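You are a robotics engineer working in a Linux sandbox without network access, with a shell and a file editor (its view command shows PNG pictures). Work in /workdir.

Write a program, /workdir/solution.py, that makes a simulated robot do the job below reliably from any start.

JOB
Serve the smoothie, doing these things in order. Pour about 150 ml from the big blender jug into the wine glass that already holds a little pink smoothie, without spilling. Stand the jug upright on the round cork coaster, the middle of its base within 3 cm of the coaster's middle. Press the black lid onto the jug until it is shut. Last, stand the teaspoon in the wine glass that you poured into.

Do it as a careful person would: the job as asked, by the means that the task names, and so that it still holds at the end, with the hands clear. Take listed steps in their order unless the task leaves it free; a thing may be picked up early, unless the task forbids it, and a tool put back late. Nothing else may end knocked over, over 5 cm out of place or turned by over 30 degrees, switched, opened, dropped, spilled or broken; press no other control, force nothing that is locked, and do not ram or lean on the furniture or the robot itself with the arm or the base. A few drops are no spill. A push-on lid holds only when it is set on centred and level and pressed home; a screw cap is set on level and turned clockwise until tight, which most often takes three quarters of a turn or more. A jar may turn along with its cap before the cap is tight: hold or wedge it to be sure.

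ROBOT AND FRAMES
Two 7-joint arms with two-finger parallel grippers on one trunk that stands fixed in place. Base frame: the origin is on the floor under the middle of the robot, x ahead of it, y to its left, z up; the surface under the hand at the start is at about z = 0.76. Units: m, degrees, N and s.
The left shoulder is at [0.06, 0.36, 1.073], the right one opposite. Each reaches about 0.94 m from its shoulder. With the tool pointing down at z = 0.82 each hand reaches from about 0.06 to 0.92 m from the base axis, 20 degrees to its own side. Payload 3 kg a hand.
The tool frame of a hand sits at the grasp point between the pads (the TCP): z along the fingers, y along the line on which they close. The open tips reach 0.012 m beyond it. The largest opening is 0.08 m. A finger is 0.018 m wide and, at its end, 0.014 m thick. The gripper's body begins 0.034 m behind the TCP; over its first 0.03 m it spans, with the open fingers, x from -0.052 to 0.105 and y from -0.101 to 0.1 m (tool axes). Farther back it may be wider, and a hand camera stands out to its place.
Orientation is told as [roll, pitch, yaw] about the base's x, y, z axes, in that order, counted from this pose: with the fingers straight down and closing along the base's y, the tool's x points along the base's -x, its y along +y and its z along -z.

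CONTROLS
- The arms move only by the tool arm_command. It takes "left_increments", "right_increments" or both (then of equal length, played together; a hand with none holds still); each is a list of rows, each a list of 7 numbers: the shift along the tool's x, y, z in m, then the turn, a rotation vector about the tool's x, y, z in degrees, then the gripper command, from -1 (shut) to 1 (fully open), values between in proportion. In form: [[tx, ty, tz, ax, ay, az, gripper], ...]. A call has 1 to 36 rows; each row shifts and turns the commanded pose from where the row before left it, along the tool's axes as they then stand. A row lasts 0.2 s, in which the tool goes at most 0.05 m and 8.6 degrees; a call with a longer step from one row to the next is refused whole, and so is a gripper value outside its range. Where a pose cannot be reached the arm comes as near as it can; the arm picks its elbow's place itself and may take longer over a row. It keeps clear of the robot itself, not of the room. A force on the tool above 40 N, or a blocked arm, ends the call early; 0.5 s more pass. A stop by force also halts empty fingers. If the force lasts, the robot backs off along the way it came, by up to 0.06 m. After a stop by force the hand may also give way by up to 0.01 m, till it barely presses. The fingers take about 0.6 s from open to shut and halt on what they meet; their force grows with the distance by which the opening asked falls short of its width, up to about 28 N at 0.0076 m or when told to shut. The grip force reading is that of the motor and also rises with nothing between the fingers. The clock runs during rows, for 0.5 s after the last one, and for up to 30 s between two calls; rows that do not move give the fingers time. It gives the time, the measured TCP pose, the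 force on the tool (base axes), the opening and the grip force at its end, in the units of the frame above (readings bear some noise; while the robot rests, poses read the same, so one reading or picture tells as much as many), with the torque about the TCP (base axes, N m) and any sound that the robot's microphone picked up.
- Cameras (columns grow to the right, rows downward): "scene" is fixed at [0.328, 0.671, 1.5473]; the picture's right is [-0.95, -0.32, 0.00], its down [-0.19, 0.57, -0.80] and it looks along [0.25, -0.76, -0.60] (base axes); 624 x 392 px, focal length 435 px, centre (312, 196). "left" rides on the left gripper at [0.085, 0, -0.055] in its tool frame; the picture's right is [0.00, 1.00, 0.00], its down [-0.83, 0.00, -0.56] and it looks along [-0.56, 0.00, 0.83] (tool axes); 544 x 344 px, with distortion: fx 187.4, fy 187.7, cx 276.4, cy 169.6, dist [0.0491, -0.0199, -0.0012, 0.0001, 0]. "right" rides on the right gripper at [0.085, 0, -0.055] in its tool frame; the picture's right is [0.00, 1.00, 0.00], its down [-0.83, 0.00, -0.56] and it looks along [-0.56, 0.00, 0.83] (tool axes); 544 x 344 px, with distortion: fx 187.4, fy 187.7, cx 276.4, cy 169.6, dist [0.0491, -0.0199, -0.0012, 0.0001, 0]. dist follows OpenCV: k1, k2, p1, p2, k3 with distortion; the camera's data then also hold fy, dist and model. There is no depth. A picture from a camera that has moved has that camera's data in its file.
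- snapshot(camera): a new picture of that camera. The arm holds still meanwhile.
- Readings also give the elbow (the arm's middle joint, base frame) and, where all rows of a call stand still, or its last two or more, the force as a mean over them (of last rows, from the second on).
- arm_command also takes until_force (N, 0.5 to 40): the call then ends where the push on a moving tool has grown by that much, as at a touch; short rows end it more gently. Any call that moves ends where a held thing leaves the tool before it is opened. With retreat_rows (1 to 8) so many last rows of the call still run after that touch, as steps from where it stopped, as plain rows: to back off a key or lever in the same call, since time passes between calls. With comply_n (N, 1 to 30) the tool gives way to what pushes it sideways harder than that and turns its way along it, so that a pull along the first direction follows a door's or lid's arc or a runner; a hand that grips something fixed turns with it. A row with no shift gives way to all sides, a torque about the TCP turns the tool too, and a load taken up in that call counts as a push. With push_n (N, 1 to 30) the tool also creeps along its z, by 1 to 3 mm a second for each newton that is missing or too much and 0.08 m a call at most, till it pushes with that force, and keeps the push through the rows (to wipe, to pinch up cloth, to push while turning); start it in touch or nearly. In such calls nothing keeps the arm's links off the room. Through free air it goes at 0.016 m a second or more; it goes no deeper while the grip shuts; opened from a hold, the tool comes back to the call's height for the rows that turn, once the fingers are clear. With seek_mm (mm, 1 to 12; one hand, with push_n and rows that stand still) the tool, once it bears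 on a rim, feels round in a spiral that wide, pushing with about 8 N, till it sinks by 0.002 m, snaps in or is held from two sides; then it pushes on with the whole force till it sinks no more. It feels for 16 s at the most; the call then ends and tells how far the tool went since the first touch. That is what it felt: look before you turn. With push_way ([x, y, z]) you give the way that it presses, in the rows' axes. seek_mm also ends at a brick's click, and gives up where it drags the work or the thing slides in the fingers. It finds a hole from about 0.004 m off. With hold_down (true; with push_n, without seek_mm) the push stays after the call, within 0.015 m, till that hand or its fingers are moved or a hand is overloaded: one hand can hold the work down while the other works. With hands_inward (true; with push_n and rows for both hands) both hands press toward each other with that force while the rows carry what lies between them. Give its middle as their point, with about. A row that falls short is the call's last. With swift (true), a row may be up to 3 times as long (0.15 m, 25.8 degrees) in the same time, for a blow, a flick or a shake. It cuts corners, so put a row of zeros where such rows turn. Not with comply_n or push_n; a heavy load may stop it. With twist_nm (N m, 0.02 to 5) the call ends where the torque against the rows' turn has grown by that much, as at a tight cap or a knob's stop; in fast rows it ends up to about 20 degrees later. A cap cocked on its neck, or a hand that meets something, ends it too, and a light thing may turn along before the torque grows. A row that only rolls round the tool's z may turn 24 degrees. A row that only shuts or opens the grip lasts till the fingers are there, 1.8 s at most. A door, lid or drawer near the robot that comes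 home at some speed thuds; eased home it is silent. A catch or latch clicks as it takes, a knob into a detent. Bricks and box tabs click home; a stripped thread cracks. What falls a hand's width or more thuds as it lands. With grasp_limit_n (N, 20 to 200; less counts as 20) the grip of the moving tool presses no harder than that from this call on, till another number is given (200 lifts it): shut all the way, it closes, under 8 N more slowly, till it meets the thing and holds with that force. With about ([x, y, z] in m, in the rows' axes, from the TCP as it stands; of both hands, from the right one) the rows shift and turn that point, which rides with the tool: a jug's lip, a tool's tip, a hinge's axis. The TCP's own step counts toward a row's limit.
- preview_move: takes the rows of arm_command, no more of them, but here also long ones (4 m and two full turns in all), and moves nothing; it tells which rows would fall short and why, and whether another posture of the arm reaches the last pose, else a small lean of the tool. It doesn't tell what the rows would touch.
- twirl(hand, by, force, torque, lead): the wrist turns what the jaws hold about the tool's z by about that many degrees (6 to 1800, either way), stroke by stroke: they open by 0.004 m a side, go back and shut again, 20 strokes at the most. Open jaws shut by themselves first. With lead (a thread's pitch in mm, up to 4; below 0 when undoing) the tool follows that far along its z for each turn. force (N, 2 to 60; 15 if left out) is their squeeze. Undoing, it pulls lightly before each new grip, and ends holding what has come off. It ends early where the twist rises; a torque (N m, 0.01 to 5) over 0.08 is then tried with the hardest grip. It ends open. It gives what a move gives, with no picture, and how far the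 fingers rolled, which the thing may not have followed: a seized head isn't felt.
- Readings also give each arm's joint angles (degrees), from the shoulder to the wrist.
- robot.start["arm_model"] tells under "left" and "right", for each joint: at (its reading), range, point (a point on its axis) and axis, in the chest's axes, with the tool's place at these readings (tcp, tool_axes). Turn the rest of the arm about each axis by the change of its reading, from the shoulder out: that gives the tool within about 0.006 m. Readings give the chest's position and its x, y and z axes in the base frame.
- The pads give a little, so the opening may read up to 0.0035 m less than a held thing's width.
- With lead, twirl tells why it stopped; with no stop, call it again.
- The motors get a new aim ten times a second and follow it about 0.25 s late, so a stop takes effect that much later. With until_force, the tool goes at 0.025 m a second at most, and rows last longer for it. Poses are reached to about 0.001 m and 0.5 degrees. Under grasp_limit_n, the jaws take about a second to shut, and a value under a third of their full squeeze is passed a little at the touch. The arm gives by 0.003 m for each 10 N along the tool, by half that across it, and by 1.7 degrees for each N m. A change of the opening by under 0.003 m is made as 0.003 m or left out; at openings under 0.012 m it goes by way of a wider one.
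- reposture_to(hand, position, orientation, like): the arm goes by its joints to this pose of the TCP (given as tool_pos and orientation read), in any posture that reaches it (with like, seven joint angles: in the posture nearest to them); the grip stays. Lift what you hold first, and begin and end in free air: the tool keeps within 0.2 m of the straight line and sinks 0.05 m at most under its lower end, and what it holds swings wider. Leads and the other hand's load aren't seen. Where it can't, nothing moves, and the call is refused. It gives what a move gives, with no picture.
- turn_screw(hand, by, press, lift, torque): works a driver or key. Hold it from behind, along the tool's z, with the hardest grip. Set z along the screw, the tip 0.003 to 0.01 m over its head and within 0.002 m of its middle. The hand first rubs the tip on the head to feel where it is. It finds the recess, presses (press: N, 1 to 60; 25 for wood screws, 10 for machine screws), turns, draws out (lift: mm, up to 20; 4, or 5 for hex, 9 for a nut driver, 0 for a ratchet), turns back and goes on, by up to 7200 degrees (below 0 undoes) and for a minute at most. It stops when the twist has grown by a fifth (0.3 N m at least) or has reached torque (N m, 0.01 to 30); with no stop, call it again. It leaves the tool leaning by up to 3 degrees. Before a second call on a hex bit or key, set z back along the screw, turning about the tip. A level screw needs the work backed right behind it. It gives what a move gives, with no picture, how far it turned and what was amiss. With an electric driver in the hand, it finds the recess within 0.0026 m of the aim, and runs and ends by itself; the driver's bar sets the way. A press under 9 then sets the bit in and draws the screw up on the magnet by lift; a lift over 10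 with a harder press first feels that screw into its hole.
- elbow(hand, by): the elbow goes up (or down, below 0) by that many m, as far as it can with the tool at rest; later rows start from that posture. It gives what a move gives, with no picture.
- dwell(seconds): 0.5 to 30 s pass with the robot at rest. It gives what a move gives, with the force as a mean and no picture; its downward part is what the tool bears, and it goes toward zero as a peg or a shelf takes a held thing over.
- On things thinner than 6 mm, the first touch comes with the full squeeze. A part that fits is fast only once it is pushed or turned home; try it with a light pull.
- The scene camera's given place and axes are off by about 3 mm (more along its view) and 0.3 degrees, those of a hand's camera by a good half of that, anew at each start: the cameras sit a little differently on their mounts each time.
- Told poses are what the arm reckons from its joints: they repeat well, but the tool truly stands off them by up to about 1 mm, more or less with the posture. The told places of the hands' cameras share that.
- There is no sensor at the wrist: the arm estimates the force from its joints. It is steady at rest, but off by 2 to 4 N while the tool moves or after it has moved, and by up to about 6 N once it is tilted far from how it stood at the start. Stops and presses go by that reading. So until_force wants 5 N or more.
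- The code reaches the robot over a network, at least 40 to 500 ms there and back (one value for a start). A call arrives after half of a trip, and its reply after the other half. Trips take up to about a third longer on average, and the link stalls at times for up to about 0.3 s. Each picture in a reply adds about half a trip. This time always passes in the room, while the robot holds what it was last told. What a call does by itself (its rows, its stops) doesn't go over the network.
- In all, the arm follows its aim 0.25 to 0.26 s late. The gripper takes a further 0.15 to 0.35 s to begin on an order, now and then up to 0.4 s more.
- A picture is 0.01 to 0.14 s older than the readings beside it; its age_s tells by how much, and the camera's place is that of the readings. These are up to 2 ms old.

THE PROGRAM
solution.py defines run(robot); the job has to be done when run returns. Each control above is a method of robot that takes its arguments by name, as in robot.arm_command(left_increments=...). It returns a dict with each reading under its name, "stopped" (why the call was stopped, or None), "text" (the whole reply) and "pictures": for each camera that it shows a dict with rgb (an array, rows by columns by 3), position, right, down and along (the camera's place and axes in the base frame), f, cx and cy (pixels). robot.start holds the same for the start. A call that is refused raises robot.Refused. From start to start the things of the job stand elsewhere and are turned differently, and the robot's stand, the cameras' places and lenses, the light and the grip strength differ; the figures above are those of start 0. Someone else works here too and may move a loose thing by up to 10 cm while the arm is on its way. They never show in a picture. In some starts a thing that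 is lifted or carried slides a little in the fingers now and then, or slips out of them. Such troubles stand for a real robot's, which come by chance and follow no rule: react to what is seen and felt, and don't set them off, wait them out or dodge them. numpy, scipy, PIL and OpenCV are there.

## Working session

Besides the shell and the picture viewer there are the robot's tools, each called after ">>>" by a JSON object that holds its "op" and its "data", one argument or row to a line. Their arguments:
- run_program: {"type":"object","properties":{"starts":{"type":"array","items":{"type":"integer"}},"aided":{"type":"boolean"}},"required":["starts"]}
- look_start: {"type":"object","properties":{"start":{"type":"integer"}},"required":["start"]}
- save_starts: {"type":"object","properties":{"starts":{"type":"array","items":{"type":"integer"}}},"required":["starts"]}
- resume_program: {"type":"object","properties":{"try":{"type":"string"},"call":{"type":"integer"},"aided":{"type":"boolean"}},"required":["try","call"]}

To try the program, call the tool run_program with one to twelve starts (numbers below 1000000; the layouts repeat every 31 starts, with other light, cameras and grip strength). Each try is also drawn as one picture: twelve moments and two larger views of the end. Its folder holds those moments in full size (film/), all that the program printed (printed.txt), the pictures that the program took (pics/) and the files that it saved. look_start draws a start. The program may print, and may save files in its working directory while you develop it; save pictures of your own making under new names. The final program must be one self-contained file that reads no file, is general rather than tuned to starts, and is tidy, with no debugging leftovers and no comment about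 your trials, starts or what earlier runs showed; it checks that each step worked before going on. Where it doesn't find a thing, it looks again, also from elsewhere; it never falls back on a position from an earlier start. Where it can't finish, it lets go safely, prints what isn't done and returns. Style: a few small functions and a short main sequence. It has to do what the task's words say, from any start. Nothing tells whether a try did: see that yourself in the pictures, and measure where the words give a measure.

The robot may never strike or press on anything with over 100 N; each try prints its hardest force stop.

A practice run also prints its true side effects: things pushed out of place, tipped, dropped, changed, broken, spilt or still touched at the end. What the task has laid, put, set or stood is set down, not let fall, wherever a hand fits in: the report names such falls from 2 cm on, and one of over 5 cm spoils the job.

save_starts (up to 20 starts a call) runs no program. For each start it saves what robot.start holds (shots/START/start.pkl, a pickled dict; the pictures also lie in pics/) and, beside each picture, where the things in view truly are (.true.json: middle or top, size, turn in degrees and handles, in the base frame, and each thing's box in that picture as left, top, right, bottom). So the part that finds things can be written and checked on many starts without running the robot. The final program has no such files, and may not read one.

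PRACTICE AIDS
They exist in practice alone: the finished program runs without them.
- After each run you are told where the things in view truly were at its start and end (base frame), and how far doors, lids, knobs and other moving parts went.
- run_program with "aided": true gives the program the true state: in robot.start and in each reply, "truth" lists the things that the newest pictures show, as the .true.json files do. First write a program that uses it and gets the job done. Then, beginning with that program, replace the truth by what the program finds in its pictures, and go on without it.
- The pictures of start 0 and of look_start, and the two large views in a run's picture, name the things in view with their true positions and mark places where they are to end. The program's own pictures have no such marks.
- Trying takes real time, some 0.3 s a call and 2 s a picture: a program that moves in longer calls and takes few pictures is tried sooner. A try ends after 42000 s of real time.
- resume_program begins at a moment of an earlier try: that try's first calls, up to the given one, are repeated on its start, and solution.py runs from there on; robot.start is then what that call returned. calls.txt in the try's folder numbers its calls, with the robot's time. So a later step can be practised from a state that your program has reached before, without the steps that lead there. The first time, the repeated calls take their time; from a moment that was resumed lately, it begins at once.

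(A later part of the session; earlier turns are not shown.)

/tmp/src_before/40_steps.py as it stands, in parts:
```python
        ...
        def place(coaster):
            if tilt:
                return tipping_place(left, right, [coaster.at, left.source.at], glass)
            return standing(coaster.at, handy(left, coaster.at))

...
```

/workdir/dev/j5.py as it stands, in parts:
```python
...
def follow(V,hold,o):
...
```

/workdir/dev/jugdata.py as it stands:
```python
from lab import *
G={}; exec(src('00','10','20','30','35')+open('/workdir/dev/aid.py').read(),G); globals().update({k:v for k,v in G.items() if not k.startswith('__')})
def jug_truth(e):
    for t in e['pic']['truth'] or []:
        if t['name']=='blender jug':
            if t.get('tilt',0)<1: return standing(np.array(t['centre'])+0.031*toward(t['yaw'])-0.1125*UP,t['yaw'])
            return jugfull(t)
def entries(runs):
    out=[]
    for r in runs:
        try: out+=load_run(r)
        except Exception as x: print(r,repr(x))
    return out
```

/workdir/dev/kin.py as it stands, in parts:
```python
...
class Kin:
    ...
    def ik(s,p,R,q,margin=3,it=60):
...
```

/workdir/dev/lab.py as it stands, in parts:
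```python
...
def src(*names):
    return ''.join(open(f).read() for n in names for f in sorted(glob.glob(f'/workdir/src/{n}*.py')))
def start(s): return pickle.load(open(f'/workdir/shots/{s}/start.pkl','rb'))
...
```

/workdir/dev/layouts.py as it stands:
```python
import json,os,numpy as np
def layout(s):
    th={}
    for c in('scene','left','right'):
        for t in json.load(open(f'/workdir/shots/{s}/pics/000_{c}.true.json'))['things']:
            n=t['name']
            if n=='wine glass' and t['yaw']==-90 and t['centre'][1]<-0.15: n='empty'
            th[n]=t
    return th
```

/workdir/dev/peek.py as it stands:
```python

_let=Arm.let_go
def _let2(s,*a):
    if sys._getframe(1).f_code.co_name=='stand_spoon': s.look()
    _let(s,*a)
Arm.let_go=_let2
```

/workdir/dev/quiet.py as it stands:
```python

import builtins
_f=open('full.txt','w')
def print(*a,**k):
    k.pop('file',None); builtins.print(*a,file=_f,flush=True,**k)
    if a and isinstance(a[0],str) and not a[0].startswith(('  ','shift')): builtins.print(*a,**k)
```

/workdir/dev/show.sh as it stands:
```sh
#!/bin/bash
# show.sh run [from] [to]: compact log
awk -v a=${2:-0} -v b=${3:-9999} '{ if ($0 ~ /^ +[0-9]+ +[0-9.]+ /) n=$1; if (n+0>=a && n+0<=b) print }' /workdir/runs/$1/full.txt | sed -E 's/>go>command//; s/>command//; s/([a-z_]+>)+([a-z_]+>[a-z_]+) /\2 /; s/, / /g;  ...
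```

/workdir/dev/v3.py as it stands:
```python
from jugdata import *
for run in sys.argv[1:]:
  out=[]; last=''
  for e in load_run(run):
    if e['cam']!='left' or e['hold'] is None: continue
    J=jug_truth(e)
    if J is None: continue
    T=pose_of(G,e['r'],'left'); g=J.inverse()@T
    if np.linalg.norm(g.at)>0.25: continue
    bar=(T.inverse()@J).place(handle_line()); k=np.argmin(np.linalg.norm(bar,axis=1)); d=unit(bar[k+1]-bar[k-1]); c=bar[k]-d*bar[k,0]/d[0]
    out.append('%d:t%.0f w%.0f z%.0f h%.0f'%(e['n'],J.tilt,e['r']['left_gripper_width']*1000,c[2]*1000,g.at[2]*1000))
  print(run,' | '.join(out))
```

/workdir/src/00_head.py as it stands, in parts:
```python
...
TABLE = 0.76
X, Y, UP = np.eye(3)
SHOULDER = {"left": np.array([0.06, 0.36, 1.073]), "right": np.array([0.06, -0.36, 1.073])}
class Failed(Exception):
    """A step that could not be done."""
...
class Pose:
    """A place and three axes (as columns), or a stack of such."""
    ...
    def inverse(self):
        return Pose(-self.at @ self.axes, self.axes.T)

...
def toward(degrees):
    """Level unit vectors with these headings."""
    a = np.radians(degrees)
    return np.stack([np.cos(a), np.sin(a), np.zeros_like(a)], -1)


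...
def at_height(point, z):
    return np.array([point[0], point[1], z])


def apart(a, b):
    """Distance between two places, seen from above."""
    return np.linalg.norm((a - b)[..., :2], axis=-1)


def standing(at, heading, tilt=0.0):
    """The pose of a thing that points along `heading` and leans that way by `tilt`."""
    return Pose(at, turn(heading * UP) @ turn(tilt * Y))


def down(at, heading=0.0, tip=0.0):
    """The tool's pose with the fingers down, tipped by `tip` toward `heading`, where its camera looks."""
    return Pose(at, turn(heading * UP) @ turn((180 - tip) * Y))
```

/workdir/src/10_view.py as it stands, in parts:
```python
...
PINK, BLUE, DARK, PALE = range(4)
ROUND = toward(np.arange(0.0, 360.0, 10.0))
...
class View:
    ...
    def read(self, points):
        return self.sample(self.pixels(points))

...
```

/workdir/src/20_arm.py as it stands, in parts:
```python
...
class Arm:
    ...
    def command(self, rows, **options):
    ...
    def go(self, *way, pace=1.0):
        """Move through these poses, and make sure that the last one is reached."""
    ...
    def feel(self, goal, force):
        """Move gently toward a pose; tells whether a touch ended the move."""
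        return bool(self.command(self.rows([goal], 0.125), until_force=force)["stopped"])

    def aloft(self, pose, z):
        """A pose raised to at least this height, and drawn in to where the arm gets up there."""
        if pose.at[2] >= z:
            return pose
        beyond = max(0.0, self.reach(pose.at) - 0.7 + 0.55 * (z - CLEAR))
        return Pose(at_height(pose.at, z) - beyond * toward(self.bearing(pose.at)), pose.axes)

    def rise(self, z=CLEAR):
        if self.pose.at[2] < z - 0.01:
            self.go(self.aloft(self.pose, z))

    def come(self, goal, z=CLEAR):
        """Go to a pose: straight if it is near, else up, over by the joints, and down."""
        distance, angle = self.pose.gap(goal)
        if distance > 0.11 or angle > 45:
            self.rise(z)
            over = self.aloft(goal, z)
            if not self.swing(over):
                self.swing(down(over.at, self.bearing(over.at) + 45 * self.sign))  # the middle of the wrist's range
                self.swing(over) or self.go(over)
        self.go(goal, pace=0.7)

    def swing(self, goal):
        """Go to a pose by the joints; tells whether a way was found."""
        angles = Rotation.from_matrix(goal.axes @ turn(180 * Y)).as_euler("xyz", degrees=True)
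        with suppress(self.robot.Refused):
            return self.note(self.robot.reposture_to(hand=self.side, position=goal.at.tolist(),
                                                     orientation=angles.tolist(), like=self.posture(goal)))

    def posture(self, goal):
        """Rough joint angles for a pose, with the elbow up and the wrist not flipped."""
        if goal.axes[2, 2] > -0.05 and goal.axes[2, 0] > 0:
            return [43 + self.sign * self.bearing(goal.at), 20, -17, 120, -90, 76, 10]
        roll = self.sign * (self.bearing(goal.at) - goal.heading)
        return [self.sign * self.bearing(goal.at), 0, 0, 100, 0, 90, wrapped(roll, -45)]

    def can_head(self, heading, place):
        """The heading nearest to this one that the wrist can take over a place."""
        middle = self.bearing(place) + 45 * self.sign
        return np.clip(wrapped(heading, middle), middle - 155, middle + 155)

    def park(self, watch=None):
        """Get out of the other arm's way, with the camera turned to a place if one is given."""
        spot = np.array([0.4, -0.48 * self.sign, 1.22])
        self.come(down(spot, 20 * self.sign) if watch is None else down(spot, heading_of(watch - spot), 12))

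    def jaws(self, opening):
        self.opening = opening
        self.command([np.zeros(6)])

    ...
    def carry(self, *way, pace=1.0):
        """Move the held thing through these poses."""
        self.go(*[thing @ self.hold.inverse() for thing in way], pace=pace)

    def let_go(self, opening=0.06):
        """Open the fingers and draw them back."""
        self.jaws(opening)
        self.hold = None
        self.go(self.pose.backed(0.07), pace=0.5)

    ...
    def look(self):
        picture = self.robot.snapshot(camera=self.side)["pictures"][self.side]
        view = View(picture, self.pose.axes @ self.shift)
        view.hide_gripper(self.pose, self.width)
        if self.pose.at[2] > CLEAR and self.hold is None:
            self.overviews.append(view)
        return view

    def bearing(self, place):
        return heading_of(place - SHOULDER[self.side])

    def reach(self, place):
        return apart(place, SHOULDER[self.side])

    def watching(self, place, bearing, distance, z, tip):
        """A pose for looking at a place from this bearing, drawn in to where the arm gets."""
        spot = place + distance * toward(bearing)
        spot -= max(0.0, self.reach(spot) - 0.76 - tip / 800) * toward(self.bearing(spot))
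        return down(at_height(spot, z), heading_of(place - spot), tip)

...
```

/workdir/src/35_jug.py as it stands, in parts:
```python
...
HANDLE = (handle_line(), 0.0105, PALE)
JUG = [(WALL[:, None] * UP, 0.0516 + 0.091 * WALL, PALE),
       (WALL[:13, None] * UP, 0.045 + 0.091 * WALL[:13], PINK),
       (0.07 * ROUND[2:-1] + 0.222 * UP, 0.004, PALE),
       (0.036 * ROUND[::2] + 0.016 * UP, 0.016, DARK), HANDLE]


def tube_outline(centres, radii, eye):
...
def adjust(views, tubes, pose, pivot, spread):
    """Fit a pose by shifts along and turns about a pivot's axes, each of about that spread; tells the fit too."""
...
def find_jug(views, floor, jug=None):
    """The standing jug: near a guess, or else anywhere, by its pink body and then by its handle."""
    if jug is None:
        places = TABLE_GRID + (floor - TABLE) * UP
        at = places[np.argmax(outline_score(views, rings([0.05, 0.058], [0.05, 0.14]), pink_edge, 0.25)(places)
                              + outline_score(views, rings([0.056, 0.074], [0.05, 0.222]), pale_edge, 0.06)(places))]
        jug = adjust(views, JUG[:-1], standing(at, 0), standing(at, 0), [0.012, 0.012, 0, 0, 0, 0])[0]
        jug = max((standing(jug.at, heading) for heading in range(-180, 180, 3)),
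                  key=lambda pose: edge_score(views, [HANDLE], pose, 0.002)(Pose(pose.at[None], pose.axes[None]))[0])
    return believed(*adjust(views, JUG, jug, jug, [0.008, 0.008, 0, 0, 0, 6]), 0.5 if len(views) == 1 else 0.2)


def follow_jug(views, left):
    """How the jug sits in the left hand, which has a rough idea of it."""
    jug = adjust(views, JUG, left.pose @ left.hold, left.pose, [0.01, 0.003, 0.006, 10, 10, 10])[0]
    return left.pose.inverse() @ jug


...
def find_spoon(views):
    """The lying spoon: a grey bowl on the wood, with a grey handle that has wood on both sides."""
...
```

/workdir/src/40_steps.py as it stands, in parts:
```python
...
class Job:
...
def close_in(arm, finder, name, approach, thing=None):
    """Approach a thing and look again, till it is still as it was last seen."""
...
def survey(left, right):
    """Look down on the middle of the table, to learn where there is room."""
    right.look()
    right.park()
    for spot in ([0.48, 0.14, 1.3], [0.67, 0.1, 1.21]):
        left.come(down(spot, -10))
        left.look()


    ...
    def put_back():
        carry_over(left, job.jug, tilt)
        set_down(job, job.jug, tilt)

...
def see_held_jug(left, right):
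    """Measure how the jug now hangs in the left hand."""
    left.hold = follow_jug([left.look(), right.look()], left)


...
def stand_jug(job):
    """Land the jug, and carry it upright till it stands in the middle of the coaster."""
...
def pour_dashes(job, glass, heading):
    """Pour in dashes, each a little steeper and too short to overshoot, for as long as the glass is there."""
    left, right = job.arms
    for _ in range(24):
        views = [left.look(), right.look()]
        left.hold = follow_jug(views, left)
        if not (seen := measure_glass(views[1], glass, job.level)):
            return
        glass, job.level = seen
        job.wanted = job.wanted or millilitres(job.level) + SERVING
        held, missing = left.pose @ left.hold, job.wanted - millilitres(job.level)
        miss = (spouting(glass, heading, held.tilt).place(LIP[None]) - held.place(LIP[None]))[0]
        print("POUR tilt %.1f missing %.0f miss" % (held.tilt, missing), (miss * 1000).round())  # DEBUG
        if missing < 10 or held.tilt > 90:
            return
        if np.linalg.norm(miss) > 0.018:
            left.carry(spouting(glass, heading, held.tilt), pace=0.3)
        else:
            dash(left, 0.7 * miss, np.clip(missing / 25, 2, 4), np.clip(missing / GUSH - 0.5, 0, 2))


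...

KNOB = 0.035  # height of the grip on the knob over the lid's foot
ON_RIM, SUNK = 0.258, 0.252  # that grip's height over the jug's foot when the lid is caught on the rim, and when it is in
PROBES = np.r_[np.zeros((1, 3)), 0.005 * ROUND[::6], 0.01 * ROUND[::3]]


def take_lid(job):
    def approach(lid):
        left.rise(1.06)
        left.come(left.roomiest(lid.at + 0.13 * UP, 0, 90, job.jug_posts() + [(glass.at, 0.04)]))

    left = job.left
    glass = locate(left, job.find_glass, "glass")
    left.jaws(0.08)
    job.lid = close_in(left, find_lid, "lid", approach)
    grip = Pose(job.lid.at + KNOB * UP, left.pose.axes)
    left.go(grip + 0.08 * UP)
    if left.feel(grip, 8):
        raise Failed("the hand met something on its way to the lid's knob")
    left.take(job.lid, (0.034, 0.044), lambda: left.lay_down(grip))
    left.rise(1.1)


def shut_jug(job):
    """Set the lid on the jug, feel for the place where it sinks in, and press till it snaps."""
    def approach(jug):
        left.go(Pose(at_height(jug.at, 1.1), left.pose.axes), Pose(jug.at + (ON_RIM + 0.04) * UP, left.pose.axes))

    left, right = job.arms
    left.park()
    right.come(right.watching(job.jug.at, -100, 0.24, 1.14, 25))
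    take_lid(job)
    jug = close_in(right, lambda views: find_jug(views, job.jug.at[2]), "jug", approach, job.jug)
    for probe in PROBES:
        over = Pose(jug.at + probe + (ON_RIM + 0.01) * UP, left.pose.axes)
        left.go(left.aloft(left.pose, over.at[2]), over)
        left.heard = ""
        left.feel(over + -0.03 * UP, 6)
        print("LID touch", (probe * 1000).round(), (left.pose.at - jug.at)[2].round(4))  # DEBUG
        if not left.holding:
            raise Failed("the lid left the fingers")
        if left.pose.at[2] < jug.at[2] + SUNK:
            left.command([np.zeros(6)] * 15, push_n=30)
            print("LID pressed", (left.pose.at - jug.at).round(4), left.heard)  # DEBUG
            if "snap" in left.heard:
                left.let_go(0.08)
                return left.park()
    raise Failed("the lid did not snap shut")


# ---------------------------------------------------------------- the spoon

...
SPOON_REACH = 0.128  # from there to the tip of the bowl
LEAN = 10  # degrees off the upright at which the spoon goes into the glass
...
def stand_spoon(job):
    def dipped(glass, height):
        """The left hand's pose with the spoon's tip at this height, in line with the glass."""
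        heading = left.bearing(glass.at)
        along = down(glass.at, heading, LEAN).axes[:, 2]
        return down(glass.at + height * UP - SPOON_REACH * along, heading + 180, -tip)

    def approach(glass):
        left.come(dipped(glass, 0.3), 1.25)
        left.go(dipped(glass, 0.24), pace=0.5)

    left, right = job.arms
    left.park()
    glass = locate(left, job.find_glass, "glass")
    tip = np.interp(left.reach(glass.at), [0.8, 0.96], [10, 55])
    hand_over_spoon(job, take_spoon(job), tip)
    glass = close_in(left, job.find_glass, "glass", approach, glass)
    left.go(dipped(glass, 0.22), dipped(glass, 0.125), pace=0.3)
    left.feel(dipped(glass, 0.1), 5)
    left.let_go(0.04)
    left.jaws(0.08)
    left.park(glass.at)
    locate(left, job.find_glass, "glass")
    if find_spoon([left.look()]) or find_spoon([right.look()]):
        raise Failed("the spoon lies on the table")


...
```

```bash
cd /workdir/dev && cat > p12.py <<'E'
from lab import *
from kin import Kin
G={}; exec(src('00','10','20','30','35','40'),G); globals().update({k:v for k,v in G.items() if not k.startswith('__')})
class A(Arm):
    def __init__(s,side): s.side=side; s.sign=1 if side=='right' else -1
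l=A('left'); K=Kin(start(0),'left'); print(K.lim.T)
def dipped(g,h,tip):
    hd=l.bearing(g); al=down(g,hd,LEAN).axes[:,2]; return down(g+h*UP-SPOON_REACH*al,hd+180,-tip)
print(sorted(round(float(l.reach(np.array(layout(s)['wine glass']['centre']))),2) for s in range(31)))
for tip in (10,20,30,40,50,55,60,65,70):
    row=[]
    for h in (0.36,0.3,0.27,0.24,0.1):
        q=None; last=None
        for r in np.arange(0.6,1.15,0.01):
            g=at_height(SHOULDER['left']+r*toward(-20),TABLE); P=dipped(g,h,tip)
            q=K.ik(P.at,P.axes,q if q is not None else l.posture(P),margin=5)
            if q is not None: last=(round(r,2),int(q[3]),int(q[5]))
        row.append(last)
    print(tip,row)
E
OMP_NUM_THREADS=1 python3 p12.py
```

```text
[[-164.  -99. -164.    6. -164.  -33. -209.]
 [ 164.   99.  164.  174.  164.  179.  119.]]
[0.62, 0.64, 0.65, 0.65, 0.65, 0.66, 0.66, 0.67, 0.68, 0.68, 0.68, 0.7, 0.73, 0.75, 0.75, 0.76, 0.77, 0.78, 0.79, 0.8, 0.81, 0.81, 0.81, 0.81, 0.82, 0.83, 0.83, 0.84, 0.85, 0.87, 0.95]
10 [(np.float64(0.76), 41, 91), (np.float64(0.79), 43, 85), (np.float64(0.81), 33, 87), (np.float64(0.82), 36, 83), (np.float64(0.85), 42, 68)]
20 [(np.float64(0.81), 33, 82), (np.float64(0.83), 44, 72), (np.float64(0.85), 33, 74), (np.float64(0.86), 34, 72), (np.float64(0.89), 33, 61)]
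30 [(np.float64(0.85), 35, 69), (np.float64(0.87), 42, 61), (np.float64(0.88), 43, 58), (np.float64(0.89), 41, 56), (np.float64(0.92), 27, 51)]
40 [(np.float64(0.88), 42, 53), (np.float64(0.9), 44, 47), (np.float64(0.91), 43, 45), (np.float64(0.92), 40, 44), (np.float64(0.94), 35, 35)]
50 [(np.float64(0.91), 41, 40), (np.float64(0.93), 39, 36), (np.float64(0.94), 33, 36), (np.float64(0.94), 42, 30), (np.float64(0.95), 42, 19)]
55 [(np.float64(0.92), 42, 33), (np.float64(0.94), 38, 30), (np.float64(0.95), 29, 32), (np.float64(0.95), 40, 24), (np.float64(0.96), 32, 17)]
60 [(np.float64(0.93), 41, 27), (np.float64(0.95), 33, 26), (np.float64(0.95), 42, 19), (np.float64(0.96), 31, 22), (np.float64(0.96), 36, 8)]
65 [(np.float64(0.94), 38, 22), (np.float64(0.95), 41, 15), (np.float64(0.96), 32, 17), (np.float64(0.96), 38, 12), (np.float64(0.96), 35, 2)]
70 [(np.float64(0.94), 43, 13), (np.float64(0.95), 45, 7), (np.float64(0.96), 36, 8), (np.float64(0.96), 40, 4), (np.float64(0.95), 45, -8)]
```

```bash
cd /workdir && W=170 dev/show.sh 037_start11 0 110; cd dev; OMP_NUM_THREADS=1 python3 v3.py 037_start11 037_start2
```

```text
shift left [-0.0015  0.0006  0.0015]
shift right [-0.0004  0.0015 -0.0011]
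    2   2.6 come>swing r 0 p [0.3998 -0.4804 1.22] q [-18 -36 -1 131 0 85 -39] F [0.2 -1.9 -1.0] w 0.08 0.2  
    3   4.1 come>swing l 0 p [0.48 0.1392 1.2999] q [26 -13 2 99 0 94 18] F [-2.1 0.6 1.1] w 0.08 0.1  
    5   6.1 come>swing l 0 p [0.6706 0.1002 1.2103] q [23 21 0 70 0 89 13] F [0.3 -0.5 -0.5] w 0.08 0.2  
    7   9.0 come>swing l 0 p [0.3994 0.4799 1.2196] q [-18 -36 -1 131 0 85 -39] F [0.2 0.3 -0.2] w 0.08 0.0  
      find_jug fit 0.46 NO [0.638 0.085 0.76 ] -81
    9  11.3 come>swing r 0 p [0.3397 -0.3803 1.3207] q [-4 -44 0 121 0 103 -14] F [-2.1 -2.1 0.1] w 0.08 0.1  
      find_jug fit 0.58  [0.638 0.077 0.76 ] -269
   11  15.0 come>swing r 0 p [0.6398 -0.0223 1.1801] q [29 22 2 73 -1 85 -60] F [1.1 -2.8 -0.3] w 0.08 0.0  
   12  16.6 close_in>come r 5 p [0.6398 -0.0226 1.0605] q [28 22 2 90 -1 68 -61] F [0.0 -0.8 -0.9] w 0.08 0.0  
      find_jug fit 0.66  [0.636 0.079 0.76 ] 90
   14  18.6 turn_jug>jaws r 1 p [0.6397 -0.0225 1.0605] q [28 22 2 90 -1 68 -61] F [1.0 -1.7 -0.9] w 0.0659 0.1  
   15  19.5 turn_jug>come r 1 p [0.6363 -0.0223 1.0592] q [28 22 2 91 -1 67 -59] F [0.9 -2.2 0.4] w 0.0659 0.0  
   16  24.1 turn_jug>feel r 20 p [0.6365 -0.0217 0.959] q [28 27 3 98 -2 55 -58] F [-0.3 -2.4 -0.9] w 0.0659 0.1  
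   17  25.5 turn_jug>jaws r 1 p [0.6365 -0.0219 0.9591] q [28 27 3 98 -2 55 -58] F [-0.9 -3.0 0.3] w 0.019 44.4  
   18  33.4 grasp_jug>turn_jug r 36 p [0.5588 0.1417 0.9593] q [54 35 -11 85 8 61 81] F [-0.1 -2.1 -2.6] w 0.019 43.5  
   19  35.0 attempt>pour>pick_up_tipped>pick_up_upright>grasp_jug>turn_jug>_let2>let_go>jaws r 1 p [0.5593 0.1412 0.9604] q [54 35 -11 86 8 60 80] F [-1.5 -1.1 -0.4] w 0.
   20  36.4 attempt>pour>pick_up_tipped>pick_up_upright>grasp_jug>turn_jug>_let2>let_go r 4 p [0.5589 0.1408 1.0307] q [54 31 -12 81 6 69 81] F [0.1 -2.5 -2.4] w 0.0661 0
   21  37.5 close_in>come r 2 p [0.5593 0.1422 1.0598] q [54 30 -12 78 6 73 82] F [-2.0 -1.0 -0.6] w 0.0661 0.1  
      find_jug fit 0.62  [0.636 0.079 0.76 ] -38
   23  39.8 come>rise r 4 p [0.5537 0.1369 1.1799] q [52 30 -11 60 6 90 82] F [0.4 -0.7 -1.1] w 0.0661 0.0  
   24  44.7 come>swing r 0 p [0.4002 -0.4798 1.2206] q [-29 -36 2 131 13 86 -95] F [-1.1 -2.8 -0.5] w 0.0661 0.1  
   25  46.0 grasp_jug>jaws l 1 p [0.3998 0.4797 1.2197] q [-18 -36 -1 131 0 85 -39] F [-1.4 -0.6 -0.7] w 0.06 0.1  
   26  49.0 come>swing l 0 p [0.4882 0.1147 1.1795] q [51 -11 4 138 -89 90 -13] F [2.0 0.7 -0.5] w 0.06 0.0  
   27  51.7 grasp_jug>come l 10 p [0.4892 0.114 0.9057] q [52 26 2 134 -90 91 20] F [1.4 -0.4 0.5] w 0.06 0.0  
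      find_jug fit 0.55  [0.637 0.08  0.76 ] -40
   30  53.3 pick_up_upright>grasp_jug l 1 p [0.5067 0.1322 0.9044] q [50 25 1 136 -95 88 21] F [1.4 0.9 -0.7] w 0.06 0.0  
   31  55.9 grasp_jug>feel l 10 p [0.5493 0.1601 0.905] q [47 26 -3 134 -101 85 21] F [1.3 0.4 -0.4] w 0.06 0.1  
   32  57.9 take>jaws l 1 p [0.5485 0.1599 0.9021] q [46 26 -3 135 -101 84 19] F [2.7 0.6 -6.6] w 0.0 36.2  
   33  60.0 attempt>pour>pick_up_tipped>pick_up_upright>grasp_jug>_let2>let_go>jaws l 1 p [0.5488 0.1591 0.9027] q [46 25 -3 135 -101 84 19] F [4.9 -0.8 0.3] w 0.0599 1.3
   34  61.4 attempt>pour>pick_up_tipped>pick_up_upright>grasp_jug>_let2>let_go l 4 p [0.491 0.1211 0.9053] q [52 25 2 136 -93 90 21] F [2.0 1.0 -1.3] w 0.0597 0.1  
   35  62.2 attempt>pour>pick_up_tipped>pick_up_upright>grasp_jug>_let2>let_go l 1 p [0.4901 0.1197 0.9044] q [51 24 2 137 -93 88 19] F [1.0 0.5 -1.0] w 0.0597 0.1  
   36  65.0 come>rise l 7 p [0.4895 0.1189 1.1793] q [49 -13 4 139 -90 86 -15] F [1.8 1.6 0.1] w 0.0597 0.0  
   37  68.0 come>swing l 0 p [0.4 0.48 1.2194] q [-18 -36 -1 131 0 85 -39] F [-1.0 0.3 -1.1] w 0.0597 0.0  
   38  72.9 come>swing r 0 p [0.5531 0.1367 1.1801] q [49 30 -6 61 3 90 82] F [-0.8 -1.0 -0.3] w 0.0661 0.1  
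   39  74.5 close_in>come r 5 p [0.5579 0.1413 1.0598] q [49 30 -6 78 3 72 82] F [-1.6 -4.0 0.3] w 0.0661 0.0  
      find_jug fit 0.57  [0.654 0.091 0.76 ] -19
   41  77.0 close_in>come r 4 p [0.5605 0.1242 1.0593] q [46 27 -3 82 1 71 62] F [-0.2 -0.6 -0.8] w 0.0661 0.1  
      find_jug fit 0.61  [0.654 0.09  0.76 ] -20
   43  79.3 come>rise r 4 p [0.5596 0.1237 1.1809] q [46 28 -2 63 1 89 62] F [-1.0 -1.1 -1.1] w 0.0661 0.0  
   44  83.8 come>swing r 0 p [0.4002 -0.48 1.22] q [-29 -36 2 131 13 86 -94] F [0.8 -1.0 -0.4] w 0.0661 0.0  
   45  85.4 grasp_jug>jaws l 1 p [0.4002 0.4799 1.2204] q [-18 -36 -1 130 0 85 -39] F [-1.3 -0.6 -1.0] w 0.0597 0.0  
   46  89.2 come>swing l 0 p [0.502 0.0765 1.18] q [83 8 -27 117 -75 105 -15] F [1.5 1.6 -1.5] w 0.0597 0.2  
   47  91.8 grasp_jug>come l 10 p [0.5019 0.0791 0.9051] q [79 39 -25 116 -63 88 8] F [0.2 -1.4 -0.1] w 0.0597 0.1  
      find_jug fit 0.53  [0.653 0.091 0.76 ] -21
   50  93.5 pick_up_upright>grasp_jug l 1 p [0.5127 0.0954 0.9052] q [78 38 -26 118 -65 86 9] F [1.2 -0.3 0.5] w 0.0597 0.0  
   51  96.3 grasp_jug>feel l 11 p [0.5432 0.1363 0.9047] q [75 38 -28 120 -69 82 11] F [0.9 0.6 -0.1] w 0.0597 0.0  
   52  98.0 take>jaws l 1 p [0.5428 0.1366 0.904] q [74 38 -28 120 -69 82 9] F [-1.0 1.7 -0.9] w 0.0308 43.6  
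   53  99.9 pick_up_tipped>pick_up_upright l 6 p [0.543 0.1373 0.9344] q [75 33 -29 122 -70 83 8] F [1.5 0.7 -16.9] w 0.031 43.8  
   54 100.9 pick_up_tipped>pick_up_upright l 2 p [0.5423 0.1363 0.9343] q [75 34 -29 121 -70 84 7] F [2.3 0.5 -15.9] w 0.031 44.3  
   57 104.5 pick_up_upright>carry l 11 p [0.544 0.1361 1.138] q [81 10 -34 122 -78 98 -12] F [1.0 0.6 -16.0] w 0.031 43.9  
      find_glass fit 0.30 NO [0.861 0.117 0.76 ] 0
   61 108.8 come>swing r 0 p [0.3401 -0.38 1.3202] q [-4 -44 0 121 0 104 -14] F [-0.1 -2.6 -0.6] w 0.0661 0.0  
      find_glass fit -0.14 NO [ 0.86  -0.143  0.76 ] 0
   63 112.7 come>swing r 0 p [0.6195 -0.4203 1.2506] q [-5 1 -1 91 0 88 -76] F [0.1 -2.1 0.2] w 0.0661 0.0  
      find_glass fit 0.53  [0.861 0.12  0.76 ] 0
PLACE [0.56 0.08 0.76] -0.75 0.027 0.007
   65 116.8 carry_over>carry l 8 p [0.4887 0.1751 1.1399] q [82 -24 -34 154 -110 91 -9] F [1.9 1.2 -16.3] w 0.0314 43.9  
   66 118.7 come>swing r 0 p [0.3989 -0.48 1.2199] q [-24 -35 -2 130 11 87 -100] F [0.5 -3.0 -1.5] w 0.0661 0.1  
   69 121.9 lower_over>carry l 8 p [0.4885 0.1747 0.9937] q [82 6 -34 152 -104 86 17] F [2.6 0.8 -15.3] w 0.0314 43.8  
   72 124.2 lower_over>carry l 4 p [0.4888 0.1754 0.9189] q [83 24 -32 147 -99 81 29] F [0.1 1.1 -14.6] w 0.0315 44.0  
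   73 125.9 set_down>feel l 9 p [0.4893 0.1758 0.9056] q [82 27 -31 146 -98 81 31] F [0.7 0.6 -14.3] w 0.0314 44.5 STOP 5 (left hand): the force on the tool changed by as
   74 127.8 attempt>pour>pick_up_tipped>set_down>_let2>let_go>jaws l 1 p [0.4888 0.175 0.9044] q [82 27 -31 146 -98 81 31] F [0.7 1.3 0.0] w 0.0604 0.1  
   75 129.3 attempt>pour>pick_up_tipped>set_down>_let2>let_go l 4 p [0.4269 0.1442 0.898] q [87 26 -25 147 -89 86 30] F [2.1 0.8 -0.6] w 0.0604 0.1  
   76 130.1 grasp_jug>jaws l 1 p [0.4271 0.1442 0.8979] q [87 26 -25 147 -89 86 30] F [1.8 0.6 -0.4] w 0.0604 0.0  
   77 132.1 grasp_jug>come l 7 p [0.422 0.151 0.9048] q [86 17 -26 155 -99 81 -4] F [1.7 -0.1 0.2] w 0.0604 0.0  
      find_jug fit 0.57  [0.558 0.08  0.76 ] -54
   80 133.7 pick_up_tipped>grasp_jug l 1 p [0.4422 0.1629 0.905] q [84 17 -28 155 -105 80 -2] F [1.1 0.7 -0.7] w 0.0604 0.1  
   81 136.5 grasp_jug>feel l 11 p [0.4911 0.1774 0.9048] q [80 20 -34 151 -112 75 -1] F [-0.4 0.7 0.3] w 0.0604 0.1  
   82 138.1 take>jaws l 1 p [0.492 0.1765 0.9053] q [80 20 -34 151 -112 75 -1] F [3.8 -1.8 1.0] w 0.0194 44.0  
   83 140.8 pick_up_tipped>carry l 24 p [0.5256 0.1317 0.9516] q [79 12 -36 145 -110 67 -34] F [-1.4 2.9 1.3] w 0.0 33.4 STOP 9 (left hand): the held thing left the tool;
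Trouble: the left hand was stopped in row 9 (left hand): the held thing left the tool; the commanded pose is now the measured one.
   84 142.3 attempt>recover>_let2>let_go>jaws l 1 p [0.5258 0.1317 0.9517] q [79 12 -36 145 -110 66 -34] F [-0.6 2.9 3.0] w 0.0599 0.0  
   85 143.7 attempt>recover>_let2>let_go l 4 p [0.4597 0.1091 0.9591] q [84 6 -30 150 -102 74 -37] F [-2.8 2.5 2.2] w 0.06 0.1  
   86 145.5 come>rise l 6 p [0.4595 0.1097 1.1803] q [84 -29 -27 149 -101 83 -72] F [1.7 0.7 0.1] w 0.0602 0.0  
   87 149.2 come>swing l 0 p [0.4004 0.4798 1.2198] q [-18 -36 -1 131 0 85 -39] F [-1.0 0.6 0.1] w 0.0602 0.0  
   88 152.2 come>swing r 0 p [0.4 -0.4807 1.2199] q [-18 -36 -1 131 0 85 -39] F [0.5 -2.5 0.6] w 0.0661 0.1  
   89 156.3 come>swing r 0 p [0.4987 0.1605 1.1799] q [62 25 -17 69 7 87 100] F [-1.0 -1.3 -0.5] w 0.0661 0.1  
   90 157.9 close_in>come r 5 p [0.4998 0.1604 1.0605] q [65 25 -19 86 8 70 98] F [-0.6 -2.7 -0.1] w 0.0661 0.1  
      find_jug fit 0.43 NO [0.547 0.062 0.76 ] -183
   92 160.1 come>rise r 3 p [0.4992 0.16 1.1796] q [63 25 -18 70 8 87 100] F [0.5 -3.1 -2.2] w 0.0661 0.0  
   93 163.5 come>swing r 0 p [0.3397 -0.38 1.3201] q [-4 -44 0 121 0 104 -14] F [-0.8 -1.8 0.3] w 0.0661 0.1  
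      find_jug fit 0.65  [0.547 0.067 0.76 ] -27
   95 167.6 come>swing r 0 p [0.4582 0.1127 1.1796] q [54 10 -4 89 1 80 77] F [-0.9 -2.9 -1.0] w 0.0661 0.0  
   96 169.2 close_in>come r 5 p [0.4583 0.1121 1.0603] q [53 12 -3 104 1 64 77] F [-1.2 -1.2 -1.5] w 0.0661 0.1  
      find_jug fit 0.45 NO [0.55  0.061 0.76 ] -19
   98 171.2 come>rise r 3 p [0.4577 0.1119 1.1802] q [52 10 -3 90 0 80 77] F [-0.8 -2.2 -0.1] w 0.0661 0.0  
   99 174.1 come>swing r 0 p [0.3401 -0.3804 1.3201] q [-4 -44 0 121 0 103 -14] F [0.3 -0.2 -0.3] w 0.0661 0.1  
      find_jug fit 0.65  [0.548 0.07  0.76 ] -24
  101 178.1 come>swing r 0 p [0.4559 0.1114 1.1805] q [55 10 -6 90 1 80 73] F [-2.5 -2.0 0.3] w 0.0661 0.1  
  102 179.7 close_in>come r 5 p [0.4563 0.1101 1.0597] q [54 12 -5 105 1 63 73] F [0.6 -1.8 0.2] w 0.0661 0.0  
      find_jug fit 0.50 NO [0.551 0.062 0.76 ] -19
  104 181.8 come>rise r 4 p [0.4569 0.1101 1.1798] q [54 10 -4 90 1 80 73] F [1.3 -1.0 -1.5] w 0.0661 0.1  
  105 184.7 come>swing r 0 p [0.34 -0.3801 1.3201] q [-4 -44 0 121 0 103 -14] F [-0.4 -1.3 0.0] w 0.0661 0.1  
      find_jug fit 0.65  [0.548 0.071 0.76 ] -25
  107 188.3 come>swing r 0 p [0.4561 0.1131 1.1795] q [54 10 -4 90 1 80 74] F [-0.6 -2.8 0.2] w 0.0661 0.1  
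  108 189.9 close_in>come r 5 p [0.4574 0.1111 1.0607] q [53 12 -4 104 1 64 73] F [-1.9 -0.8 0.1] w 0.0661 0.0  
      find_jug fit 0.50 NO [0.551 0.062 0.76 ] -19
  110 192.0 come>rise r 3 p [0.4569 0.1111 1.1799] q [52 10 -3 90 0 80 74] F [-1.1 -2.2 -1.2] w 0.0661 0.1  
037_start11 55:t1 w31 z-7 h145 | 58:t0 w31 z-5 h145 | 67:t2 w31 z-5 h144 | 70:t1 w31 z-5 h145
037_start2 37:t2 w32 z-5 h143 | 40:t0 w32 z-4 h143 | 49:t3 w32 z-5 h143 | 53:t0 w32 z-5 h144 | 79:t61 w19 z-6 h146 | 82:t59 w19 z-6 h145 | 85:t59 w19 z-6 h146 | 88:t64 w19 z-6 h145 | 91:t67 w19 z-6 h146 | 94:t71 w19 z-6 h145 | 97:t72 w19 z-7 h146 | 100:t74 w19 z-7 h145 | 117:t55 w19 z-6 h146 | 122:t54 w19 z-7 h145
```

```bash
cd /workdir/dev; OMP_NUM_THREADS=1 python3 v3.py $(cd ../runs; ls -d 02[3-9]* 030*) 2>&1 | cut -c1-420; grep -n "def side_grip" -A2 src_old/*.py
```

```text
023_start3 28:t10 w38 z1 h150 | 33:t2 w38 z1 h149 | 36:t1 w39 z-0 h150 | 40:t15 w39 z1 h149 | 43:t29 w39 z1 h149 | 47:t37 w34 z1 h152 | 50:t42 w29 z1 h155 | 53:t44 w24 z-1 h158 | 56:t48 w19 z1 h160 | 59:t60 w19 z-0 h161 | 62:t60 w19 z-0 h160 | 65:t60 w19 z-0 h160
023_start8 28:t9 w38 z1 h149 | 32:t2 w39 z1 h150 | 35:t4 w42 z-1 h149 | 39:t19 w42 z-1 h148 | 42:t32 w41 z-1 h149 | 46:t39 w36 z-1 h152 | 49:t43 w30 z-1 h155 | 52:t47 w21 z-7 h162 | 55:t57 w19 z-7 h163 | 58:t60 w19 z-8 h163 | 61:t60 w19 z-7 h163 | 64:t60 w19 z-7 h163
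024_start8 10:t11 w40 z10 h148 | 13:t4 w41 z10 h148 | 18:t4 w43 z10 h148 | 22:t18 w43 z11 h148 | 25:t32 w43 z10 h147 | 29:t36 w36 z9 h151 | 33:t43 w31 z9 h153
025_start8 
026_start21 
026_start8 
027_start21 34:t10 w38 z-3 h151 | 37:t2 w39 z-4 h150 | 44:t0 w39 z-4 h151 | 47:t1 w39 z-4 h150 | 72:t60 w19 z-3 h148 | 75:t60 w19 z-2 h147 | 80:t61 w19 z-3 h147 | 83:t62 w19 z-2 h148 | 86:t63 w19 z-2 h147 | 89:t64 w19 z-2 h147 | 92:t66 w19 z-3 h146 | 95:t66 w19 z-3 h147 | 98:t68 w19 z-3 h148 | 101:t69 w19 z-3 h147 | 104:t70 w19 z-2 h147 | 107:t70 w19 z-3 h147 | 110:t70 w19 z-2 h147 | 113:t70 w19 z-2 h148 | 116:t70 w1
027_start8 31:t8 w38 z-3 h150 | 35:t2 w39 z-3 h150 | 42:t2 w39 z-4 h151 | 45:t3 w39 z-3 h150 | 66:t59 w19 z-1 h150 | 69:t60 w19 z-1 h151 | 74:t61 w19 z-1 h151 | 77:t62 w19 z-1 h151 | 80:t64 w19 z-1 h151 | 83:t65 w19 z-0 h151 | 86:t66 w19 z-1 h151 | 89:t67 w19 z-1 h152 | 92:t68 w19 z-1 h151 | 95:t69 w19 z-1 h152 | 98:t70 w19 z-1 h152 | 101:t71 w19 z-1 h151 | 104:t72 w19 z-1 h151 | 107:t73 w19 z-1 h151 | 110:t74 w19 z-
028_start8 5:t62 w19 z-1 h151 | 8:t64 w19 z-1 h151 | 11:t66 w19 z-1 h151 | 14:t67 w19 z-0 h152 | 17:t68 w19 z-1 h152 | 20:t69 w19 z-1 h153 | 23:t71 w19 z-1 h152 | 26:t73 w19 z-1 h152
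029_start8 
030_start0 
030_start10 
030_start13 
030_start15 
030_start2 
030_start27 
030_start4 
030_start6 
src_old/40_steps.py:43:def side_grip(roll, skew):
src_old/40_steps.py-44-    return Pose([-0.119, 0.003, 0.145], turn(-skew * UP) @ turn(-roll * Y) @ np.c_[UP, X, Y])
src_old/40_steps.py-45-
```

```bash
cd /workdir && python3 - <<'E'
import re
def sub(f,a,b):
    s=open(f).read(); assert s.count(a)==1,(f,a,s.count(a)); open(f,'w').write(s.replace(a,b))
S='src/40_steps.py'; A='src/20_arm.py'; J='src/35_jug.py'
sub(S,'Pose([-0.119, 0.003, 0.145]','Pose([-0.119, -0.003, 0.145]')
sub(J,'0.5 if len(views) == 1 else 0.2','0.4 if len(views) == 1 else 0.2')
sub(A,'''                self.swing(down(over.at, self.bearing(over.at) + 45 * self.sign))  # the middle of the wrist's range
                self.swing(over) or self.go(over)
''','''                middle = self.aloft(down(at_height(over.at, TABLE), self.mid_heading(over.at)), over.at[2])
                for pose in (middle, over):
                    self.swing(pose) or self.go(pose)
''')
sub(A,'''    def can_head(self, heading, place):
        """The heading nearest to this one that the wrist can take over a place."""
        middle = self.bearing(place) + 45 * self.sign
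''','''    def mid_heading(self, place):
        """The hand's heading over a place with the wrist in the middle of its range."""
        return self.bearing(place) + 45 * self.sign

    def can_head(self, heading, place):
        """The heading nearest to this one that the wrist can take over a place."""
        middle = self.mid_heading(place)
''')
sub(J,'''def follow_jug(views, left):
    """How the jug sits in the left hand, which has a rough idea of it."""
    jug = adjust(views, JUG, left.pose @ left.hold, left.pose, [0.01, 0.003, 0.006, 10, 10, 10])[0]
    return left.pose.inverse() @ jug
''','''def follow(views, arm, tubes=JUG, play=(0.01, 0.003, 0.006, 10, 10, 10)):
    """Measure anew how a thing sits in a hand, given its play along and about the tool's axes."""
    arm.hold = arm.pose.inverse() @ adjust(views, tubes, arm.pose @ arm.hold, arm.pose, play)[0]
''')
sub(J,'''(0.036 * ROUND[::2] + 0.016 * UP, 0.016, DARK), HANDLE]
''','''(0.036 * ROUND[::2] + 0.016 * UP, 0.016, DARK), HANDLE]
LID = [(0.0705 * ROUND + 0.019 * UP, 0.003, DARK)]
''')
sub(S,'left.hold = follow_jug([left.look(), right.look()], left)','follow([left.look(), right.look()], left)')
sub(S,'left.hold = follow_jug(views, left)','follow(views, left)')
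s=open(S).read()
a=s.index('KNOB = 0.035'); b=s.index('def take_lid')
s=s[:a]+'''KNOB = 0.035  # height of the grip on the knob over the lid's foot
ON_RIM, SUNK = 0.223, 0.217  # the lid's height over the jug's foot when it is caught on the rim, and when it is in
PROBES = np.r_[np.zeros((1, 3)), 0.003 * ROUND[::6], 0.006 * ROUND[::3]]


'''+s[b:]
a=s.index('def shut_jug'); b=s.index('# ---------------------------------------------------------------- the spoon')
s=s[:a]+'''def press_lid(left, seat):
    """Lower the lid toward this pose, and press it if it sinks in; tells whether it snapped shut."""
    left.rise(seat.at[2] + KNOB + 0.012)
    left.carry(seat + 0.01 * UP)
    left.heard = ""
    left.feel((seat + -0.02 * UP) @ left.hold.inverse(), 8)
    if not left.holding:
        raise Failed("the lid left the fingers")
    sunk = seat.at[2] - (left.pose @ left.hold).at[2]
    if sunk > ON_RIM - SUNK:
        left.command([np.zeros(6)] * 15, push_n=30)
    print("LID sunk %.4f" % sunk, ((left.pose @ left.hold).at - seat.at).round(4), left.heard)  # DEBUG
    return "snap" in left.heard


def shut_jug(job):
    """Hold the lid over the jug, and try it at and around the middle till it snaps shut."""
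    def approach(jug):
        left.carry(standing(at_height(jug.at, 1.065), 0), standing(jug.at + (ON_RIM + 0.04) * UP, 0))

    left, right = job.arms
    left.park()
    right.come(right.watching(job.jug.at, -100, 0.24, 1.14, 25))
    take_lid(job)
    jug = close_in(right, lambda views: find_jug(views, job.jug.at[2]), "jug", approach, job.jug)
    if apart(jug.at, job.jug.at) > 0.012:
        left.put_back()
        stand_jug(job)
        raise Failed("the jug had left its place")
    follow([left.look()], left, LID, [0.005, 0, 0, 0, 0, 0])
    print("LID hold", left.hold.at.round(4))  # DEBUG
    if not any(press_lid(left, standing(jug.at + probe + ON_RIM * UP, 0)) for probe in PROBES):
        raise Failed("the lid did not snap shut")
    left.let_go(0.08)
    left.park()


'''+s[b:]
s=s.replace('''ON_RIM, SUNK = 0.223, 0.217  # the lid's height over the jug's foot when it is caught on the rim, and when it is in''','''ON_RIM = 0.223  # the lid's height over the jug's foot when it is caught on the rim''').replace('if sunk > ON_RIM - SUNK:','if sunk > 0.006:')
open(S,'w').write(s)
sub(S,'''    right.park()
    right.jaws(0.05)
    spoon = close_in(right, find_spoon, "spoon", approach)
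''','''    right.park()
    right.jaws(0.05)
    spoon = close_in(right, find_spoon, "spoon", approach, find_spoon([right.look()]) or find_spoon([job.left.look()]))
''')
sub(S,'''        left.come(dipped(glass, 0.3), 1.25)
        left.go(dipped(glass, 0.24), pace=0.5)
''','''        short = -(tip - 10) / 800 * toward(left.bearing(glass.at))  # so that the fingers don't hide the glass
        left.come(dipped(glass, 0.3) + short, 1.25)
        left.go(dipped(glass, 0.26) + short, pace=0.5)
''')
sub(S,'tip = np.interp(left.reach(glass.at), [0.8, 0.96], [10, 55])','tip = np.interp(left.reach(glass.at), [0.74, 0.95], [10, 57])')
E
grep -n "follow_jug" src/*.py dev/log.py; ./mk.sh dev/log.py dev/quiet.py dev/peek.py
```

```text
(no output)
```

>>> {"op": "run_program", "data": {
  "starts": [33,42],
  "aided": true
}}

```text
start 33: the program ran to its end; ended at 466 s after 247 calls; force stops 0; side effects: none; picture: runs/039_start33/film.png
truly, at the start (base frame, m): blender jug middle [0.646, -0.046, 0.873], turned 90.0 degrees; wine glass middle [0.937, -0.017, 0.86], turned -133.0 degrees; coaster middle [0.464, -0.001, 0.763], turned 15.0 degrees; teaspoon middle [0.498, -0.152, 0.767], turned 109.0 degrees; wine glass middle [0.725, -0.245, 0.86], turned -90.0 degrees
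truly, at the end (base frame, m): blender jug middle [0.442, 0.016, 0.879], turned -41.0 degrees; wine glass middle [0.937, -0.017, 0.86], turned -133.0 degrees; coaster middle [0.449, 0.011, 0.763], turned 14.0 degrees; teaspoon middle [0.922, -0.01, 0.923], turned -33.0 degrees; paper straw middle [0.795, 0.435, 0.868], turned 145.0 degrees; paper straw middle [0.802, 0.441, 0.868], turned 134.0 degrees; paper straw middle [0.823, 0.386, 0.868], turned -84.0 degrees; paper straw middle [0.835, 0.389, 0.868], turned -50.0 degrees; paper straw middle [0.842, 0.437, 0.868], turned 48.0 degrees; paper straw middle [0.842, 0.396, 0.868], turned -37.0 degrees; paper straw middle [0.847, 0.403, 0.868], turned -26.0 degrees; paper straw middle [0.848, 0.426, 0.868], turned 15.0 degrees; paper straw middle [0.85, 0.412, 0.868], turned -14.0 degrees
PLACE [0.64 0.18 0.76] 0.0 0.031 0.001
POUR tilt 60.0 missing 150 miss [-2. -3. -0.]
POUR tilt 63.6 missing 137 miss [ 1.  1. -6.]
POUR tilt 67.2 missing 91 miss [ 4.  4. -5.]
POUR tilt 69.7 missing 32 miss [ 6.  7. -6.]
POUR tilt 72.3 missing 14 miss [ 3.  2. -2.]
POUR tilt 73.7 missing 3 miss [-0.  1. -1.]
PLACE [ 0.4671 -0.002   0.766 ] 0.0 0.043 0.043
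JUG OFF COASTER [ 0.0001 -0.005   0.    ]
LID hold [-0.001   0.0003  0.0342]
LID sunk 0.0105 [ 0.0018 -0.0012 -0.0123] snap
SPOON skew 36 []
Trouble: the right hand was stopped in row 6 (right hand): the held thing left the tool; the commanded pose is now the measured one.
SPOON skew -5 []
REFUSED 224 reposture_to it found no way there; nothing moved 
REFUSED 225 reposture_to it found no way there; nothing moved 
The smoothie is served.

start 42: the program ran to its end; ended at 480 s after 298 calls; force stops 0; side effects: none; picture: runs/039_start42/film.png
truly, at the start (base frame, m): blender jug middle [0.636, 0.045, 0.873], turned 90.0 degrees; wine glass middle [0.858, 0.114, 0.86], turned 79.0 degrees; coaster middle [0.456, 0.09, 0.763], turned -115.0 degrees; teaspoon middle [0.488, -0.084, 0.767], turned 111.0 degrees; wine glass middle [0.725, -0.195, 0.86], turned -90.0 degrees
truly, at the end (base frame, m): blender jug middle [0.548, 0.107, 0.873], turned -57.0 degrees; wine glass middle [0.858, 0.114, 0.86], turned 79.0 degrees; coaster middle [0.451, 0.09, 0.763], turned -115.0 degrees; teaspoon middle [0.488, -0.084, 0.767], turned 111.0 degrees
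PLACE [0.56 0.08 0.76] -1.0 0.025 0.005
POUR tilt 59.8 missing 150 miss [ 0. -2. -0.]
POUR tilt 63.7 missing 103 miss [-1. -1. -5.]
POUR tilt 67.6 missing 25 miss [-2. -1. -6.]
POUR tilt 68.9 missing 4 miss [-1.  0. -4.]
PLACE [0.4524 0.0881 0.766 ] -0.5 0.032 0.037
PLACE [0.4528 0.0879 0.766 ] -0.25 0.027 0.038
PLACE [0.4534 0.0875 0.766 ] -0.25 0.028 0.038
PLACE [0.4535 0.0872 0.766 ] -0.25 0.028 0.039
PLACE [0.453 0.089 0.766] -0.25 0.026 0.037
Trouble: the coaster was never seen twice in one place.
JUG OFF COASTER [ 0.1062 -0.0096 -0.006 ]
Trouble: the coaster was never seen twice in one place.
JUG OFF COASTER [ 0.1093 -0.009  -0.006 ]
Trouble: the coaster was never seen twice in one place.
Not done: standing the jug on the coaster; pressing the lid on; standing the spoon in the glass.
```

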